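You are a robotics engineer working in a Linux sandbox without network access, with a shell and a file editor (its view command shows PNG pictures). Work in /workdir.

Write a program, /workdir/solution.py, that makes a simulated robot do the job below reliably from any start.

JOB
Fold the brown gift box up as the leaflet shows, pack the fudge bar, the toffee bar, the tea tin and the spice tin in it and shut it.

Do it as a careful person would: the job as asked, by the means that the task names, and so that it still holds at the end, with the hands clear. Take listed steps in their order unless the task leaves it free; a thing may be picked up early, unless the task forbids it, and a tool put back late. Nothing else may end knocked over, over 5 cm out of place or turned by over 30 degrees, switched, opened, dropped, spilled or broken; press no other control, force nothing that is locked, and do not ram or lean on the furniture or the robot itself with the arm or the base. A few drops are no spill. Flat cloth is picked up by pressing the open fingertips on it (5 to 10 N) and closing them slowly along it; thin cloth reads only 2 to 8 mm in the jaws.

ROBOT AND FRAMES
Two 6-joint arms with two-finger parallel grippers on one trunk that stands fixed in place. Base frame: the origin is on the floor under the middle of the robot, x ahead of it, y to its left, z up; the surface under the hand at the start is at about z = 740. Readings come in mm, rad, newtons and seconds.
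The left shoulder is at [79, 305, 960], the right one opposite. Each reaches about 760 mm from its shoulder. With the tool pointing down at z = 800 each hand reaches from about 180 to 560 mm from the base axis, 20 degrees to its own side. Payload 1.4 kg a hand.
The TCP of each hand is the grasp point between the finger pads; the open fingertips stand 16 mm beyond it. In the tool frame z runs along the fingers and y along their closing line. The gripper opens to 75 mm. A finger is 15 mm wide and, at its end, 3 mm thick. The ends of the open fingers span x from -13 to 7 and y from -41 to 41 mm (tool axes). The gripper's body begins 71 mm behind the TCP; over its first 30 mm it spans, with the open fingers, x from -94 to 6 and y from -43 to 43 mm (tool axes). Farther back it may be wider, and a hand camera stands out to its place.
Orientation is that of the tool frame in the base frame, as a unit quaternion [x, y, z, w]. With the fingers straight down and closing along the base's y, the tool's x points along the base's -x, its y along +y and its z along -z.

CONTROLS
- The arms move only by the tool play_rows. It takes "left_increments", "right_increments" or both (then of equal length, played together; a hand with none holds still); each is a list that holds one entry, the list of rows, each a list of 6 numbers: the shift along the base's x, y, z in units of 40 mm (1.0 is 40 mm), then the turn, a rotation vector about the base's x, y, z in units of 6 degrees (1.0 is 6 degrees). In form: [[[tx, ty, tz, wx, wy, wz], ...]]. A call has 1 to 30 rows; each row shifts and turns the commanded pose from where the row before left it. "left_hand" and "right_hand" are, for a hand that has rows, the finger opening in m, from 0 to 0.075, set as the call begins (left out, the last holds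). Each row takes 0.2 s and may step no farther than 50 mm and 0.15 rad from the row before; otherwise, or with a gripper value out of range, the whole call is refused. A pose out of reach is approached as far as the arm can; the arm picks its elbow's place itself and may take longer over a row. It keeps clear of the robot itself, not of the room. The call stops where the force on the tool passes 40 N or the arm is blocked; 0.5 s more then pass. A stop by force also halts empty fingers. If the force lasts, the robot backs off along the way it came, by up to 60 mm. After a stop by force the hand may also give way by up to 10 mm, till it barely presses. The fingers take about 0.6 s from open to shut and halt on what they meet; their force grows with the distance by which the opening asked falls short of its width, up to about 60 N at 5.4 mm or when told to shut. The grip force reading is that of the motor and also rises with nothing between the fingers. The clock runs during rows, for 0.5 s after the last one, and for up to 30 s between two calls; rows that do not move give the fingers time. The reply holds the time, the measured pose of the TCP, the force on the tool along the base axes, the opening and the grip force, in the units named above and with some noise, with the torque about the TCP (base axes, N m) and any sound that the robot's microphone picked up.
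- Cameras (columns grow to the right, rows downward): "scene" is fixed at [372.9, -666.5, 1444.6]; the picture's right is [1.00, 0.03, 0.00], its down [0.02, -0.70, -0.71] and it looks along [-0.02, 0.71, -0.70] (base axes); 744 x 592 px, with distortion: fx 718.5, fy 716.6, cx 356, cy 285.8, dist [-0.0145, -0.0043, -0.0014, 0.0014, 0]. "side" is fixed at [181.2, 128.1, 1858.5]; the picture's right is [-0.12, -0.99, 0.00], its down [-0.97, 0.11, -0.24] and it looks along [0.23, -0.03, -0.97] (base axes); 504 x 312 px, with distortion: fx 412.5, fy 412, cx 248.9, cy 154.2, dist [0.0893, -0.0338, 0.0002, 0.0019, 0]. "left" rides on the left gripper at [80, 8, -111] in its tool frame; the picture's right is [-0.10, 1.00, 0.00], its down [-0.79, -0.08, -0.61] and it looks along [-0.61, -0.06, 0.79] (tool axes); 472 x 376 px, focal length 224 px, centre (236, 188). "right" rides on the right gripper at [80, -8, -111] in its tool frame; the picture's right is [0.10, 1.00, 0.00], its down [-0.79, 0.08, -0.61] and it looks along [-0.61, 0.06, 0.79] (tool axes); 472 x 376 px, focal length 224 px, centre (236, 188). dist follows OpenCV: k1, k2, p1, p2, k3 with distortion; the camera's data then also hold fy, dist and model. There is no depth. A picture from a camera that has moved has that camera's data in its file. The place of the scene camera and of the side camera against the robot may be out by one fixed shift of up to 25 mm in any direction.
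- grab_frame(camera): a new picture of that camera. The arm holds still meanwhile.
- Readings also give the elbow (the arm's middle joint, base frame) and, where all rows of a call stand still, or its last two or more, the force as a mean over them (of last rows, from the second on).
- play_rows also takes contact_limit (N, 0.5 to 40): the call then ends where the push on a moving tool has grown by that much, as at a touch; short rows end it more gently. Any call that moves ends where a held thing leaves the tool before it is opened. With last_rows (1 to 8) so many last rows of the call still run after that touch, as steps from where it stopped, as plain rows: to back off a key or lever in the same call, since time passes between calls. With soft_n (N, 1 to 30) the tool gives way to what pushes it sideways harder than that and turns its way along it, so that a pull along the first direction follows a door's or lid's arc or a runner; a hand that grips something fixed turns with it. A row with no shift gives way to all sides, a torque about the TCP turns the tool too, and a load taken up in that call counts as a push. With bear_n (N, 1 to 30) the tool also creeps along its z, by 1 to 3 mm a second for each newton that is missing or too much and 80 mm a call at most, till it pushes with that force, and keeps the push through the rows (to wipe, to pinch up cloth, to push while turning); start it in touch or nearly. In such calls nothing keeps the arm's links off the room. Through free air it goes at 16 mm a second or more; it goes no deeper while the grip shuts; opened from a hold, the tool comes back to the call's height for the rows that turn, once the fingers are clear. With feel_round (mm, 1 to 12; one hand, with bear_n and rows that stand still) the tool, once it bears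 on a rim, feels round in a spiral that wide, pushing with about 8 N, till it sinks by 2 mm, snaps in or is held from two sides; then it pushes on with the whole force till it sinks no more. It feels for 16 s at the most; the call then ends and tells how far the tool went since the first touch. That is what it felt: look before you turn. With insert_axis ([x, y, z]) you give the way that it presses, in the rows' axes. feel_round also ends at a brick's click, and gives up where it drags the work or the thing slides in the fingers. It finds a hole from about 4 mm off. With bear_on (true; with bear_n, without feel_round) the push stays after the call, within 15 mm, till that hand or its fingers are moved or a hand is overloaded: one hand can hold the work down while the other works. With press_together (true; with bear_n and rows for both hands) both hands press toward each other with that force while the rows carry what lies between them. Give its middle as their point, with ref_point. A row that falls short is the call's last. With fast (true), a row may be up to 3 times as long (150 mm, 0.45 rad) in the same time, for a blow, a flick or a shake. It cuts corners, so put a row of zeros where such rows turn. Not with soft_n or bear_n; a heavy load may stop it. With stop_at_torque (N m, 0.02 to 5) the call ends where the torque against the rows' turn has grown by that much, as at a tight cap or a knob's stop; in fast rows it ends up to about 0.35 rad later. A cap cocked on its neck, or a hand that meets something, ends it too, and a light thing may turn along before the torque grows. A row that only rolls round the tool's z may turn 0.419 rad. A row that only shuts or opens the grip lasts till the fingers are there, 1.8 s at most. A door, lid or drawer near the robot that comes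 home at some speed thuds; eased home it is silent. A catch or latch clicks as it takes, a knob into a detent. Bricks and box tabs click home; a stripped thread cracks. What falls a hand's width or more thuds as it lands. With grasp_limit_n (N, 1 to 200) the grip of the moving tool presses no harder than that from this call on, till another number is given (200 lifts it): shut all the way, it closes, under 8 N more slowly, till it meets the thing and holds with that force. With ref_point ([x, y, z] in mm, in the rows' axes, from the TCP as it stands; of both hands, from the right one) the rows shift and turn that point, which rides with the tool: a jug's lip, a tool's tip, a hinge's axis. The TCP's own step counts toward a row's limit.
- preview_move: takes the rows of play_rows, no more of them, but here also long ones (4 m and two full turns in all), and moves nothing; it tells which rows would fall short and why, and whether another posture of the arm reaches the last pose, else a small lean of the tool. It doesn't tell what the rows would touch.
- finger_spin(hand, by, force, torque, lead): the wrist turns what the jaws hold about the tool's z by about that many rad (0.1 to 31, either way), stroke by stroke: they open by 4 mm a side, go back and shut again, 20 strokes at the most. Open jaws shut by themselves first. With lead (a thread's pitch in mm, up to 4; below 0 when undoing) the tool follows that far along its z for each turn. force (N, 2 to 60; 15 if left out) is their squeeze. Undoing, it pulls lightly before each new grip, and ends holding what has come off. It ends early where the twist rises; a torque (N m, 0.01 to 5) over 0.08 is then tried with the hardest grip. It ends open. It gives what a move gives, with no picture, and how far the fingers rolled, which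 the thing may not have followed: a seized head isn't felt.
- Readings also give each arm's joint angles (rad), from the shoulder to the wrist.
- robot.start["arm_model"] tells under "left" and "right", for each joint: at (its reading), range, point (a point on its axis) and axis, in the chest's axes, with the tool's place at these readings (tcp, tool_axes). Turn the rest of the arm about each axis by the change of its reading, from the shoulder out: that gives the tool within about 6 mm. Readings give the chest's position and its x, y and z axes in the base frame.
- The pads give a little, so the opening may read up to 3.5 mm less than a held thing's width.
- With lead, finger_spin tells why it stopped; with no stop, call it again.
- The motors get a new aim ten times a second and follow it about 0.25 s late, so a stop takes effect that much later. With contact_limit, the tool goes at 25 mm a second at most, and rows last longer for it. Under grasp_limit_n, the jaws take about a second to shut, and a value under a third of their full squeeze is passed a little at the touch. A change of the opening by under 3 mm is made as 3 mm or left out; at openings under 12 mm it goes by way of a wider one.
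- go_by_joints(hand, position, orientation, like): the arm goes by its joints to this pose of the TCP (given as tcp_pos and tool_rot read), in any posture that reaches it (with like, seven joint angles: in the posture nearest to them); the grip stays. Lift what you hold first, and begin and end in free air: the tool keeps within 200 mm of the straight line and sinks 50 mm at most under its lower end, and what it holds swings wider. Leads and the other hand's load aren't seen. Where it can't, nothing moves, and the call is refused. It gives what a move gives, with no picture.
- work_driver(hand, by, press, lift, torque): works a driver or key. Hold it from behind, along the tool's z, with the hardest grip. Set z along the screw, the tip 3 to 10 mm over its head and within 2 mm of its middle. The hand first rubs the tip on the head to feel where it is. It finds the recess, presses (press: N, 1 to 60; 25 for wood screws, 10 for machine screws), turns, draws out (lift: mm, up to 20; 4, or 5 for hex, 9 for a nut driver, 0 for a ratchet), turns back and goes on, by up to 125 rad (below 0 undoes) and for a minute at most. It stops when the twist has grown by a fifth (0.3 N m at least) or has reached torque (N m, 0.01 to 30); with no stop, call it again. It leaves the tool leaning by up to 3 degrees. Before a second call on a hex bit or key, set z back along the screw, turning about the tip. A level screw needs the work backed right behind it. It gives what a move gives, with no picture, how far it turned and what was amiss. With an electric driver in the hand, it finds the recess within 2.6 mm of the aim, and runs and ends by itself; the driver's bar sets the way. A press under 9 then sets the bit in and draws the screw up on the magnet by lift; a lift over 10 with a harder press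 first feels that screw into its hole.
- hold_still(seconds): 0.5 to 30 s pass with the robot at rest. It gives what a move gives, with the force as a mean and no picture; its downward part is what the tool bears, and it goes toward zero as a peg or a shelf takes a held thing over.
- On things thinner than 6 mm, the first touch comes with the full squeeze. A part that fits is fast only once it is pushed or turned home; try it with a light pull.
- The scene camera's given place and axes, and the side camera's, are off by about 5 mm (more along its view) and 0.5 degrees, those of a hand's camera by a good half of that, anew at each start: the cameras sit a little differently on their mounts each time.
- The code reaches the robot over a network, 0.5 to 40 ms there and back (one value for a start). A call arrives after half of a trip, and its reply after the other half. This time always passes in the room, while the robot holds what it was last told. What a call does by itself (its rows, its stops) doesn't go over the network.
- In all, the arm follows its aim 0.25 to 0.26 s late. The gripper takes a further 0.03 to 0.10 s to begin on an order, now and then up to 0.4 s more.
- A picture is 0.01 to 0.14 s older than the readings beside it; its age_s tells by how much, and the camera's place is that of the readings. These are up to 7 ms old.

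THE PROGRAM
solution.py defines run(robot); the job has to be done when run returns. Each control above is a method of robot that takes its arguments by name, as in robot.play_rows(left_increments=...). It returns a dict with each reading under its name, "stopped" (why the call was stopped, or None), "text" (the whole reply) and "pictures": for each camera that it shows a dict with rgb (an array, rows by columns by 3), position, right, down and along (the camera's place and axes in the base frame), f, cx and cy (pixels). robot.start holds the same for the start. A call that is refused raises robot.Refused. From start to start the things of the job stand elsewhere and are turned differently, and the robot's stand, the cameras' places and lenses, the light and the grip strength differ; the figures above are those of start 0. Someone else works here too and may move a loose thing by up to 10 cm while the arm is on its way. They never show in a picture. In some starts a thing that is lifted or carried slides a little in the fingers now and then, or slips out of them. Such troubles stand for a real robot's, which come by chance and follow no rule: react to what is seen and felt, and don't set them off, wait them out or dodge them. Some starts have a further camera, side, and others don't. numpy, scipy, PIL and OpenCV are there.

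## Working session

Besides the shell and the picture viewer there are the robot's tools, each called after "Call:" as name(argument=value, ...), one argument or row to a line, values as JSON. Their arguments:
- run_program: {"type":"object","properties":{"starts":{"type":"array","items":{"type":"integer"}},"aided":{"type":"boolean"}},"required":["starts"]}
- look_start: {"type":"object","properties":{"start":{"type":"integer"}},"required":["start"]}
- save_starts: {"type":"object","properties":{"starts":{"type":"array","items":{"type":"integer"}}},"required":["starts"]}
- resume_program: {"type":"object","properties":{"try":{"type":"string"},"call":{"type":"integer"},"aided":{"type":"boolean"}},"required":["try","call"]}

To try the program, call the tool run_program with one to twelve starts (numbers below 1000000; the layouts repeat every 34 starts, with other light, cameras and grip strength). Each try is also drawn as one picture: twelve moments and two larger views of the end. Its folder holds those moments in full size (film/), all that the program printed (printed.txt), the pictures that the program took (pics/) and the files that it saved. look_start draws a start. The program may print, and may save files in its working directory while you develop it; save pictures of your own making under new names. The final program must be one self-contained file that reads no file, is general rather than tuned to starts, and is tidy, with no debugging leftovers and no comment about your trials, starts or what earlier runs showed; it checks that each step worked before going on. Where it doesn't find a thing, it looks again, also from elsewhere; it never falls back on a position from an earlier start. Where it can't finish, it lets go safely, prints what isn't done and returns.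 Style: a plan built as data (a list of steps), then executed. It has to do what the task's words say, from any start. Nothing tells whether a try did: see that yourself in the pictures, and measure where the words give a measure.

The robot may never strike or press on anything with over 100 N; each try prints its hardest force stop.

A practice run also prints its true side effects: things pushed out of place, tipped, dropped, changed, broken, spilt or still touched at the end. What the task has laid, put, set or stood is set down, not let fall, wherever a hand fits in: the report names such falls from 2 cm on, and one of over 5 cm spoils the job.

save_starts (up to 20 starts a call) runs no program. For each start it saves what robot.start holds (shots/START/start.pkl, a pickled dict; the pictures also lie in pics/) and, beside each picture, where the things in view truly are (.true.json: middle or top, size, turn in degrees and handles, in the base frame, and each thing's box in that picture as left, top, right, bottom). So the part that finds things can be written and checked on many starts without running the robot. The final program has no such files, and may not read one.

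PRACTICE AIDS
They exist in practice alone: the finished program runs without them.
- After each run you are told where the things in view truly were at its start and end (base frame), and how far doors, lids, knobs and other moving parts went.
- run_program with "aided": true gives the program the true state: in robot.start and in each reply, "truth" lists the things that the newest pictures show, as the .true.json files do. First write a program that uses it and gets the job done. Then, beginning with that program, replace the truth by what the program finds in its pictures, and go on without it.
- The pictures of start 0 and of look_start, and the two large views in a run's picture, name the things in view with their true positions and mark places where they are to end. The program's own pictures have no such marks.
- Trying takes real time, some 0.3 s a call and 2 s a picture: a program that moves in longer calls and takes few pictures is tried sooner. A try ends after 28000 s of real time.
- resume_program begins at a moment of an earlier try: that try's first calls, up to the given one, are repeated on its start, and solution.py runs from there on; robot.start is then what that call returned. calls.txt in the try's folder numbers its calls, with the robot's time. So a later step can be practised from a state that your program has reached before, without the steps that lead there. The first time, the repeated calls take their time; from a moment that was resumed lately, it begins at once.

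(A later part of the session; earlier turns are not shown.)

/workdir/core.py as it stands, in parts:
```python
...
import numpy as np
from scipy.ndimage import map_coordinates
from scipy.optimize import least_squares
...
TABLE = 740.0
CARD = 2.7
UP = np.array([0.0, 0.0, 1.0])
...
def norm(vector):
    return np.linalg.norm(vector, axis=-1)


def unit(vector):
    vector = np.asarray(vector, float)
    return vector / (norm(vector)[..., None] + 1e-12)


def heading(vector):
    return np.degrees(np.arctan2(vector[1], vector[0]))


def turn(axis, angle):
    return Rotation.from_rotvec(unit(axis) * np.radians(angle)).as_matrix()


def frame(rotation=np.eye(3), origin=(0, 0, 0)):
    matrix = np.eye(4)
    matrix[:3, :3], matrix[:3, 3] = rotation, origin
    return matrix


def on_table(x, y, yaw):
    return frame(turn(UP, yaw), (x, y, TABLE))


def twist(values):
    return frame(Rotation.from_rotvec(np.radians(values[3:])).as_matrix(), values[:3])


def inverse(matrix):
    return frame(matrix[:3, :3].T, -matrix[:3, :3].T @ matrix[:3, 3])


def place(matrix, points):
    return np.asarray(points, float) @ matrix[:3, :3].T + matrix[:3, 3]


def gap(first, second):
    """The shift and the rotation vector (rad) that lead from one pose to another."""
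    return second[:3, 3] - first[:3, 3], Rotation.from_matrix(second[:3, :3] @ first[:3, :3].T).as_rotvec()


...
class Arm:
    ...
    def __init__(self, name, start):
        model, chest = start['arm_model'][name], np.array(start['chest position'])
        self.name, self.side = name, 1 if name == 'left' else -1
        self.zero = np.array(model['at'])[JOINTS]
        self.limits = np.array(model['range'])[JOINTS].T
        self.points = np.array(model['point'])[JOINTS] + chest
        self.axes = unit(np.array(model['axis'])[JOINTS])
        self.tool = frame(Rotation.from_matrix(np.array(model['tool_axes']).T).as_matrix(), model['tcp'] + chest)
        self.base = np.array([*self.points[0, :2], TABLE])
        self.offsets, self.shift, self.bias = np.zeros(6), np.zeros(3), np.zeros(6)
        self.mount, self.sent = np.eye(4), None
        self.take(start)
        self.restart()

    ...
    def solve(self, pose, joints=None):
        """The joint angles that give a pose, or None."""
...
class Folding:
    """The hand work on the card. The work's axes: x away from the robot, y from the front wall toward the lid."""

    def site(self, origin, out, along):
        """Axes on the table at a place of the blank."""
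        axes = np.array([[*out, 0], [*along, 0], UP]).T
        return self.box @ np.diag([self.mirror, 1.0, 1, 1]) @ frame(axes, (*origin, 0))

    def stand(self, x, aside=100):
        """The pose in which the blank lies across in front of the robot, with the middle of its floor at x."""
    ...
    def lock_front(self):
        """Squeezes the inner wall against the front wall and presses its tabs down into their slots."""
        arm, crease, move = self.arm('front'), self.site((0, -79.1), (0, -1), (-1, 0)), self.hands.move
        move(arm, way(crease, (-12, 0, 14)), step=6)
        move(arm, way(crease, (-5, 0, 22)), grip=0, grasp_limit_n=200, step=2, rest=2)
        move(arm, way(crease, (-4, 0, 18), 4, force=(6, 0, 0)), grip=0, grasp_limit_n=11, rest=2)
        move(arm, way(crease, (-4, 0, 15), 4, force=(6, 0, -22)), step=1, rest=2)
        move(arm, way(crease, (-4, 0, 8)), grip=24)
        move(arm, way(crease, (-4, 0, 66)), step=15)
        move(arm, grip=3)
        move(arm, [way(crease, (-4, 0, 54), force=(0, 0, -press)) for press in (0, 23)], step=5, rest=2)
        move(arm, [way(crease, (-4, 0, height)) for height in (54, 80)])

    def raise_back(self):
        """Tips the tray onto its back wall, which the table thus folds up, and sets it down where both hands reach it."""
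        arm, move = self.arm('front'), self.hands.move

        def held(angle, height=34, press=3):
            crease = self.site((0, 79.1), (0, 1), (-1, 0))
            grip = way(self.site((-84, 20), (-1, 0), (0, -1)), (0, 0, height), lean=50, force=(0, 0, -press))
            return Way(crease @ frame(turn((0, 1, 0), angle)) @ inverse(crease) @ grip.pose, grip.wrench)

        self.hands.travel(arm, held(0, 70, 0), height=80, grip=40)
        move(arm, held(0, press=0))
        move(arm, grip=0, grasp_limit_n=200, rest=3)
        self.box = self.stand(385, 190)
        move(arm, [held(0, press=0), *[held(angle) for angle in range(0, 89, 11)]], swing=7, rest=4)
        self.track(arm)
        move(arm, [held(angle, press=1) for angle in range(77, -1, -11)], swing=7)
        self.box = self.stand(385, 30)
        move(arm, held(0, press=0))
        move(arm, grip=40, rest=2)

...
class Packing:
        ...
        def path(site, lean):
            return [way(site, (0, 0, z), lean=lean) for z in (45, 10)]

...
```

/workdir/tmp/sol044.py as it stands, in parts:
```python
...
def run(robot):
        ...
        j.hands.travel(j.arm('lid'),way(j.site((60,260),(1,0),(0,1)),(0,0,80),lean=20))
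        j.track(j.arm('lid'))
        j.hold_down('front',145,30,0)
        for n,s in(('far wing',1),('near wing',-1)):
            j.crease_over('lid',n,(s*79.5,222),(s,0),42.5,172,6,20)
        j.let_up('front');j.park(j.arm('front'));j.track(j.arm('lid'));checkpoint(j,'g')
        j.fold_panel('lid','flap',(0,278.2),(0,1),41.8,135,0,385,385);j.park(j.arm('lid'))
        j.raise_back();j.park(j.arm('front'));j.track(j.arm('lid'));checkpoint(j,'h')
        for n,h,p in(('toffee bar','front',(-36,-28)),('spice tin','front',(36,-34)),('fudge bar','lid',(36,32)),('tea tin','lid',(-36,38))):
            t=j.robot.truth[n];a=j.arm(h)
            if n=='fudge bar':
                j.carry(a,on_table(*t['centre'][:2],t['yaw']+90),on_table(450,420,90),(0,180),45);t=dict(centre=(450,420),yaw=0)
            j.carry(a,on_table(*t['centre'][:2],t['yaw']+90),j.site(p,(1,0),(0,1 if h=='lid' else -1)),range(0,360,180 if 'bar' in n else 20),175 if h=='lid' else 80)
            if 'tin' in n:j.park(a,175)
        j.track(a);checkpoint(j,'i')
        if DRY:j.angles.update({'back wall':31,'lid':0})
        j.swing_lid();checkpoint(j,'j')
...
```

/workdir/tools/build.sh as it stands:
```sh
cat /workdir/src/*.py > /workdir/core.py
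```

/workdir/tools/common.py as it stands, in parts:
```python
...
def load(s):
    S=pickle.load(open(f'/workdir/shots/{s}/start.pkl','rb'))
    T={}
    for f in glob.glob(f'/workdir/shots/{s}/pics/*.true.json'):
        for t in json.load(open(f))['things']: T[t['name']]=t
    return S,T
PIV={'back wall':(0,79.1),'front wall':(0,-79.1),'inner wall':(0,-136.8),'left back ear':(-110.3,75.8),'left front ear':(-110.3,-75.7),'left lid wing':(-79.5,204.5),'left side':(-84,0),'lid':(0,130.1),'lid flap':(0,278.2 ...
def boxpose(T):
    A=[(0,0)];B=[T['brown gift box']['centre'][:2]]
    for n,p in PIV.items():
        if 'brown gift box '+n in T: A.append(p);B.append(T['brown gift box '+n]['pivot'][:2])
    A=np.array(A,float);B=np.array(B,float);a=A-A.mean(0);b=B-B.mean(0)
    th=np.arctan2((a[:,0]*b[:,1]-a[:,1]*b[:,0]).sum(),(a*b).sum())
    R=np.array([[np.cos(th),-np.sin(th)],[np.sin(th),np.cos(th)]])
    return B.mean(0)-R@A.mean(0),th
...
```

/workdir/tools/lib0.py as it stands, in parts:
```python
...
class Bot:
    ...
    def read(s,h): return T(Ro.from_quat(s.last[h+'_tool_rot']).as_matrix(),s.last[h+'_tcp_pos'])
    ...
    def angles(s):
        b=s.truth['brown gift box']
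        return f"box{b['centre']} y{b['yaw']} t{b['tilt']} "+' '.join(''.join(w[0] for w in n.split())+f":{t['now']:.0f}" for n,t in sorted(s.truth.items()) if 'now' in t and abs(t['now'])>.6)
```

View /workdir/tmp/m.png

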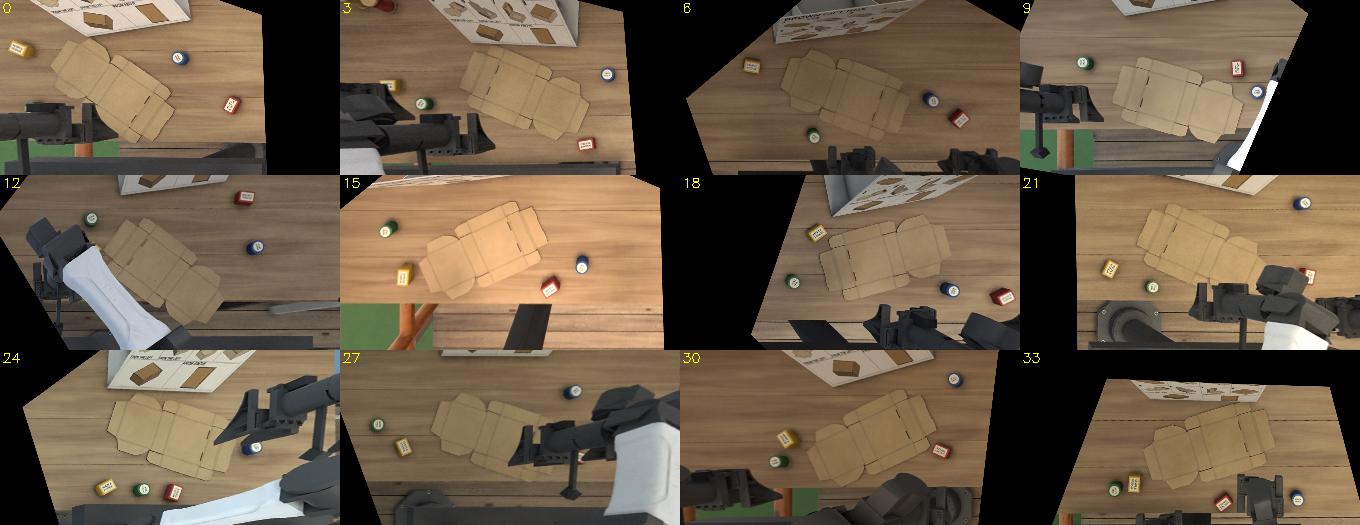

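```bash
cd /workdir; cat > src/b_see.py <<'E'


# ---------------------------------------------------------------- the box and the sweets

Panel = namedtuple('Panel', 'parent crease out outline')
Sweet = namedtuple('Sweet', 'size round hues saturation')


def both_ways(*half):
    return [*half, *[(-x, y) for x, y in reversed(half)]]


def cut_blank():
    """The panels of the flat blank. Its axes: x across from the near to the far side, y from the front toward the lid."""
    panels = {
        'floor': Panel(None, (0, 0), (0, 1), both_ways((84, -79.1), (84, 79.1))),
        'front wall': Panel('floor', (0, -79.1), (0, -1), both_ways((84, -130.1), (84, -79.1))),
        'wall top': Panel('front wall', (0, -130.1), (0, -1), both_ways((81, -136.8), (81, -130.1))),
        'inner wall': Panel('wall top', (0, -136.8), (0, -1),
                            both_ways((28, -185.5), (29.5, -188.3), (61.5, -188.3), (63, -185.5), (79, -185.5), (81, -136.8))),
        'back wall': Panel('floor', (0, 79.1), (0, 1), both_ways((84, 79.1), (84, 130.1))),
        'lid': Panel('back wall', (0, 130.1), (0, 1), both_ways((79.5, 130.1), (79.5, 278.2))),
        'flap': Panel('lid', (0, 278.2), (0, 1), both_ways((74, 278.2), (63, 320))),
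    }
    side = [(84, -75.8), (135.4, -75.8), (135.4, 75.8), (84, 75.8)]
    ear = [(86, 75.8), (133, 75.8), (133, 114), (122, 133.5), (86, 133.5)]
    wing = [(79.5, 135), (86, 137), (96, 143), (105, 152), (114, 165), (122, 182), (122, 254), (79.5, 270)]
    for where, x in (('near', -1), ('far', 1)):
        panels[where + ' side'] = Panel('floor', (84 * x, 0), (x, 0), np.multiply(side, (x, 1)))
        panels[where + ' wing'] = Panel('lid', (79.5 * x, 0), (x, 0), np.multiply(wing, (x, 1)))
        for end, y in (('front', -1), ('back', 1)):
            panels[f'{where} {end} ear'] = Panel(where + ' side', (0, 75.8 * y), (0, y), np.multiply(ear, (x, y)))
    return panels


PANELS = cut_blank()
SWEETS = {
    'fudge bar': Sweet((44, 62, 22), False, (30, 55), 0.62),
    'toffee bar': Sweet((44, 62, 22), False, (-15, 17), 0.5),
    'tea tin': Sweet((51, 51, 23), True, (70, 170), 0.2),
    'spice tin': Sweet((51, 51, 23), True, (200, 245), 0.25),
}


def panel_poses(angles):
    poses = {None: frame(origin=UP * CARD / 2)}
    for name, panel in PANELS.items():
        rotation, pivot = turn((panel.out[1], -panel.out[0], 0), angles[name]), np.array([*panel.crease, 0])
        poses[name] = poses[panel.parent] @ frame(rotation, pivot - rotation @ pivot)
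    return np.array([poses[name] for name in PANELS])


def sample_rims():
    """Points along the edges of all panels, the edges' directions there, and the panels' numbers."""
    samples = []
    for number, panel in enumerate(PANELS.values()):
        corners = np.pad(np.array(panel.outline, float), ((0, 0), (0, 1)))
        for first, second in zip(corners, np.roll(corners, 1, 0)):
            count = int(norm(second - first) / 4.5)
            samples += [(first + (second - first) * (k + 0.5) / count, unit(second - first), number) for k in range(count)]
    return [np.array(column) for column in zip(*samples)]


RIM, RIM_WAY, RIM_PANEL = sample_rims()


# ---------------------------------------------------------------- seeing

Match = namedtuple('Match', 'box angles camera sharpness seen missed')
Sighting = namedtuple('Sighting', 'site size misfit')


class Picture:
    def __init__(self, data):
        self.rgb = data['rgb']
        self.focal, self.middle = np.array([data['f'], data.get('fy', data['f'])]), np.array([data['cx'], data['cy']]) - 0.5
        self.distortion = data.get('dist', np.zeros(5))
        axes = np.stack([data['right'], data['down'], data['along']], 1)
        self.given = self.pose = frame(Rotation.from_matrix(axes).as_matrix(), data['position'])
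        red, green, blue = np.log(cv2.GaussianBlur(self.rgb.astype(np.float32), (0, 0), 0.8) + 4).transpose(2, 0, 1)
        self.cardness, self.warmth = 2.6 * green - 1.6 * red - blue, red - blue

    def pixels(self, points):
        """Where points in the camera's axes are shown."""
        x, y = (points[..., k] / np.maximum(points[..., 2], 10) for k in (0, 1))
        (k1, k2, p1, p2, k3), r = self.distortion, np.minimum(x * x + y * y, 1)
        gain = 1 + r * (k1 + r * (k2 + r * k3)) + 2 * (p1 * y + p2 * x)
        return np.stack([x * gain + p2 * r, y * gain + p1 * r], -1) * self.focal + self.middle

    def project(self, points):
        return self.pixels(place(inverse(self.pose), points))

    def shows(self, pixels, border=4):
        return ((pixels > border) & (pixels < np.array(self.rgb.shape[1::-1]) - 1 - border)).all(-1)

    def cast(self, points, height=0):
        """Where the lines of sight through points meet a level over the table."""
        eye = self.pose[:3, 3]
        return eye + (points - eye) * (eye[2] - TABLE - height) / np.maximum(eye[2] - points[..., 2:], 1)


def read_at(layer, pixels, order=1):
    return map_coordinates(layer, [pixels[..., 1], pixels[..., 0]], order=order, mode='nearest')


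def silhouette(shape, poses, to_pixels):
    mask = np.zeros(shape, np.uint8)
    for pose, panel in zip(poses, PANELS.values()):
        for height in (-CARD / 2, 0, CARD / 2):
            corners = to_pixels(place(pose, [(*corner, height) for corner in panel.outline]))
            cv2.fillPoly(mask, [np.round(corners * 8).astype(np.int32)], 1, shift=3)
    return mask


def search_box(picture, box, angles, turns, radius):
    """The best place for the box within a radius, and its score, by the contrast along its outline."""
    cell, half = 4, 100
    count = half + int(radius / cell)
    grid = np.stack(np.meshgrid(*[np.arange(-count, count + 1) * cell] * 2, [0]), -1)[:, :, 0] + box[:3, 3]
    pixels = picture.project(grid)
    usable = (picture.shows(pixels) & (read_at(picture.warmth, pixels) > 0.2)).astype(np.float32)
    values = read_at(cv2.GaussianBlur(picture.cardness, (0, 0), 1), pixels)
    level = np.median(values[usable > 0]) if usable.any() else 0
    values = np.clip(values - level, -0.12, 0.12) * usable
    values -= cv2.GaussianBlur(values, (0, 0), 5) / (cv2.GaussianBlur(usable, (0, 0), 5) + 1e-3) * usable
    found, poses = [], panel_poses(angles)
    for angle in turns:
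        turned = frame(turn(UP, angle) @ box[:3, :3], box[:3, 3])
        mask = silhouette((2 * half + 1,) * 2, turned @ poses, lambda points: (picture.cast(points) - box[:3, 3])[:, :2] / cell + half)
        _, score, _, spot = cv2.minMaxLoc(cv2.matchTemplate(values, mask.astype(np.float32), cv2.TM_CCORR))
        found.append((frame(origin=(*(np.array(spot) + half - count) * cell, 0)) @ turned, score))
    return max(found, key=lambda entry: entry[1])


def trace_outline(picture, poses, reach):
    """Follows the expected outline and finds the true edge within reach pixels of it.

    Gives the samples' points and panels, the outward normals in the picture, and how far out the edge is (nan if unseen).
    """
    mask = silhouette(picture.cardness.shape, poses, picture.pixels)
    middle, ahead, above = (picture.pixels(place_each(poses[RIM_PANEL], RIM + step)) for step in (0, RIM_WAY, UP))
    along = unit(ahead - middle)
    normal, depth = along[:, ::-1] * (1, -1), norm(above - middle)[:, None] * CARD / 2 + 2
    normal *= np.where(read_at(mask, middle + normal * depth, 0), -1, 1)[:, None]
    points = RIM + np.sign(((above - middle) * normal).sum(1))[:, None] * UP * CARD / 2
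    spots = picture.pixels(place_each(poses[RIM_PANEL], points))
    covered = np.array([read_at(mask, spots + normal * k, 0) for k in (-6, -3, 2, 4, 7)]).T
    keep = picture.shows(spots, 6) & (covered == (1, 1, 0, 0, 0)).all(1)
    points, panels, spots, normal, along = (column[keep] for column in (points, RIM_PANEL, spots, normal, along))
    steps = np.arange(-reach - 6, reach + 7)
    strips = spots[:, None, None] + normal[:, None, None] * steps[:, None, None] + along[:, None, None] * np.arange(-2, 3)[:, None]
    profile, warmth = read_at(picture.cardness, strips).mean(2), read_at(picture.warmth, strips).mean(2)
    usual = np.percentile(warmth, 75) if keep.any() else 0
    foreign = maximum_filter1d((warmth < max(usual - 0.3, 0.15)) | (warmth > usual + 0.45), 7, axis=1)[:, 6:-6]
    blur = 3 if reach > 10 else 1.6
    drop = -gaussian_filter1d(profile, blur, order=1, axis=1)[:, 6:-6] * blur * 2.5
    peaks = (drop[:, 1:-1] >= drop[:, :-2]) & (drop[:, 1:-1] > drop[:, 2:]) & (drop[:, 1:-1] > 0.025) & ~foreign[:, 1:-1]
    best = (peaks * np.minimum(drop[:, 1:-1], 0.09) * (1 - 0.4 * (steps[7:-7] / reach) ** 2)).argmax(1) + 1
    before, top, after = (drop[np.arange(len(best)), best + k] for k in (-1, 0, 1))
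    offset = np.where(peaks.any(1), best - reach + 0.5 * (before - after) / np.minimum(before - 2 * top + after, -1e-9), np.nan)
    keep = peaks.any(1) & (abs(offset) < 2) | ~foreign[:, reach] | peaks.any(1) & (reach > 10)
    return points[keep], panels[keep], normal[keep], offset[keep]


def match_box(picture, box, angles, loose=(), box_play=(30, 10), camera_play=(0.6, 0.2), reaches=(20, 14, 9, 6, 4)):
    """Fits the box's place, the camera's pose and the angles of the loose panels to the outline in a picture."""
    play = np.array([box_play[0], *box_play, *np.repeat(camera_play, 3), *[15] * len(loose)]) + 1e-3
    pivot, values = frame(origin=(0, 0, 180)), np.zeros(len(play))

    def state(values):
        moved = frame(turn(UP, values[2]) @ box[:3, :3], box[:3, 3] + (*values[:2], 0))
        bent = {**angles, **{name: angles[name] + more for name, more in zip(loose, values[9:])}}
        camera = picture.pose @ pivot @ twist(values[3:9]) @ inverse(pivot)
        return moved, bent, camera, inverse(camera) @ moved @ panel_poses(bent)

    for reach in reaches:
        points, panels, normal, offset = trace_outline(picture, state(values)[3], reach)
        shown = [(picture.pixels(place_each(state(values + step)[3][panels], points)) * normal).sum(1)
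                 for step in (0, *np.eye(len(play)) / 10)]
        slopes, found, change = (shown[1:] - shown[0]).T * 10, np.isfinite(offset), np.zeros(len(play))
        offset = np.nan_to_num(offset)
        for scale in np.geomspace(reach / 2, max(reach / 8, 0.7), 6):
            weights = found / (1 + ((offset - slopes @ change) / scale) ** 2) / (4 * scale) ** 2
            sharpness = slopes.T @ (slopes * weights[:, None])
            change = np.linalg.solve(sharpness + np.diag(play ** -2), slopes.T @ (weights * offset) - values / play ** 2)
        values = values + change
    good = found & (abs(offset - slopes @ change) < 1.8)
    seen, missed = (dict(zip(PANELS, np.bincount(panels[which], minlength=len(PANELS)))) for which in (good, ~good))
    return Match(*state(values)[:3], sharpness, seen, missed)
E
python - <<'E'
p='/workdir/src/a_base.py';s=open(p).read()
s=s.replace("import map_coordinates","import gaussian_filter1d, map_coordinates, maximum_filter1d")
s=s.replace('''def gap(first''','''def place_each(matrices, points):
    return np.einsum('nij,nj->ni', matrices[:, :3, :3], points) + matrices[:, :3, 3]


def gap(first''')
open(p,'w').write(s)
E
sh tools/build.sh
cat > tools/vt1.py <<'E'
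import sys,time;sys.path[:0]=['/workdir/tools','/workdir']
from core import *
from common import load,boxpose
flat=dict.fromkeys(PANELS,0)
for s in range(34):
    S,T=load(s);p,th=boxpose(T);o='%2d'%s
    for cam in('scene','side'):
        if cam not in S['pictures']:continue
        P=Picture(S['pictures'][cam]);t=time.time()
        b,sc=search_box(P,on_table(450,0,0),flat,range(0,360,5),320);t1=time.time()
        m=match_box(P,b,flat,camera_play=(10,.3),reaches=(9,6,4,4))
        o+=' | sc %3.0f e %s %4.0f seen %3d missed %3d'%(sc,np.round(b[:2,3]-p).astype(int),(heading(m.box[:,0])-np.degrees(th)+180)%360-180,sum(m.seen.values()),sum(m.missed.values()))
    print(o)
print(t1-t,time.time()-t1)
E
python tools/vt1.py
```

```text
 0 | sc  40 e [23 15]   -0 seen 253 missed  14 | sc  30 e [11 11]    0 seen 227 missed   8
 1 | sc  31 e [-24   7]   -0 seen 196 missed  34 | sc  33 e [-8  7]   -0 seen 263 missed  20
 2 | sc  44 e [-11   1]    0 seen 269 missed  32 | sc  20 e [-3  9]   -0 seen 205 missed  17
 3 | sc  40 e [ -4 -22]    0 seen 290 missed  22 | sc  21 e [-12 -18]    0 seen 163 missed  29
 4 | sc  36 e [11 -3]    0 seen 269 missed  18 | sc  34 e [ 11 -15]    0 seen 247 missed   4
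 5 | sc  26 e [-7 16]   -0 seen 225 missed  51 | sc  33 e [ 1 12]    1 seen 285 missed  21
 6 | sc  45 e [-6 17]   -0 seen 283 missed  29 | sc  24 e [-10  17]    0 seen 195 missed  15
 7 | sc  32 e [ 17 -25]   -0 seen 223 missed  53 | sc  33 e [9 3]   -0 seen 273 missed  22
 8 | sc  31 e [ -1 -34]    0 seen 253 missed   4 | sc  22 e [ -1 -14]   -1 seen 177 missed  25
 9 | sc  38 e [-25  -5]    0 seen 296 missed  18 | sc  24 e [-17   7]   -0 seen 216 missed  47
10 | sc  45 e [ 6 -2]    0 seen 302 missed  11 | sc  38 e [-6 14]   -0 seen 257 missed   7
11 | sc  34 e [24 -1]   -0 seen 282 missed  33 | sc  23 e [16 -9]   -1 seen 216 missed  20
12 | sc  35 e [-14  11]    0 seen 260 missed  20 | sc  38 e [-6  3]   -0 seen 285 missed   9
13 | sc  50 e [-2 20]   -0 seen 310 missed   3 | sc  27 e [-6 16]   -1 seen 197 missed  39
14 | sc  21 e [-22   5]   -0 seen 210 missed  57 | sc  18 e [-10   5]   -0 seen 213 missed  38
15 | sc  33 e [-23 -11]   -0 seen 279 missed  28 | sc  34 e [-19  -7]   -0 seen 263 missed   2
16 | sc  34 e [ -4 -16]   -0 seen 243 missed  54 | sc  26 e [ 4 -8]   -0 seen 273 missed  24
17 | sc  42 e [17 14]   -0 seen 257 missed  44 | sc  26 e [-7 18]    0 seen 213 missed  45
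18 | sc  42 e [ 6 -3]   -0 seen 305 missed   6 | sc  24 e [ 6 -3]   -0 seen 240 missed  10
19 | sc  38 e [-7 -8]   -1 seen 263 missed  52 | sc  31 e [ -3 -16]    0 seen 268 missed   9
20 | sc  34 e [-25   0]   -0 seen 211 missed  39 | sc  16 e [-17   4]   -0 seen 175 missed   8
21 | sc  31 e [-15 -15]   -0 seen 236 missed  12 | sc  30 e [-11 -15]    0 seen 208 missed   8
22 | sc  26 e [-22   9]   -0 seen 279 missed  28 | sc  23 e [-14   5]   -0 seen 246 missed  25
23 | sc  27 e [-282  311] -130 seen  31 missed 126 | sc  25 e [ 2 15]   -0 seen 240 missed  63
24 | sc  36 e [-9 -2]   -0 seen 278 missed   9 | sc  25 e [  7 -14]    0 seen 213 missed  12
25 | sc  34 e [11 19]    0 seen 246 missed  27 | sc  26 e [ 3 11]    0 seen 208 missed  19
26 | sc  31 e [-2 -1]    0 seen 243 missed  39 | sc  17 e [422 463]  -41 seen  76 missed 165
27 | sc  35 e [13  0]    0 seen 252 missed  15 | sc  22 e [13  4]   -0 seen 199 missed  13
28 | sc  39 e [-13  -4]    0 seen 301 missed   5 | sc  35 e [-13  -4]    0 seen 293 missed   6
29 | sc  40 e [-7 -7]    0 seen 299 missed   8 | sc  29 e [-23   5]    0 seen 264 missed   6
30 | sc  47 e [-7 14]    0 seen 310 missed   3 | sc  28 e [-3 14]   -0 seen 236 missed  18
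31 | sc  40 e [15 -3]    0 seen 296 missed   8 | sc  31 e [19 -3]    0 seen 274 missed  11
32 | sc  45 e [  2 -18]   -0 seen 309 missed   4 | sc  20 e [14 -2]    0 seen 185 missed  13
33 | sc  46 e [-13   9]   -0 seen 296 missed  11 | sc  23 e [-17   1]   -0 seen 199 missed  11
0.3868870735168457 0.04295778274536133
```

```bash
cd /workdir; ls; ls src tools tmp | head -120; wc -l src/*.py
```

```text
__pycache__
core.py
pics
runs
shots
solution.py
src
start0
tmp
tools
src:
a_base.py
b_see.py
d_fold.py
e_job.py

tmp:
cal_2860_1722.pkl
cal_2923_4205.pkl
ck_a.pkl
ck_b.pkl
ck_b2.pkl
ck_c.pkl
ck_d.pkl
ck_d2.pkl
ck_e.pkl
ck_f.pkl
ck_g.pkl
ck_h.pkl
ck_i.pkl
ck_j.pkl
ck_sq.pkl
crease_front.txt
crease_over.txt
fake.pkl
hist.pkl
log.pkl
m.png
m2.png
out.txt
scan1.py
scan2.py
scan3.py
scan4.py
sol044.py
trace.txt

tools:
__pycache__
build.sh
cal1.py
cal2.py
cal3.py
calrun.py
col1.py
col2.py
col3.py
common.py
dev.py
dry.py
kp.py
lay.py
lib0.py
lib1.py
mont.py
o.sh
reach.py
t.sh
v.py
vis0.py
vt1.py
  291 src/a_base.py
  189 src/b_see.py
  275 src/d_fold.py
    9 src/e_job.py
  764 total
```

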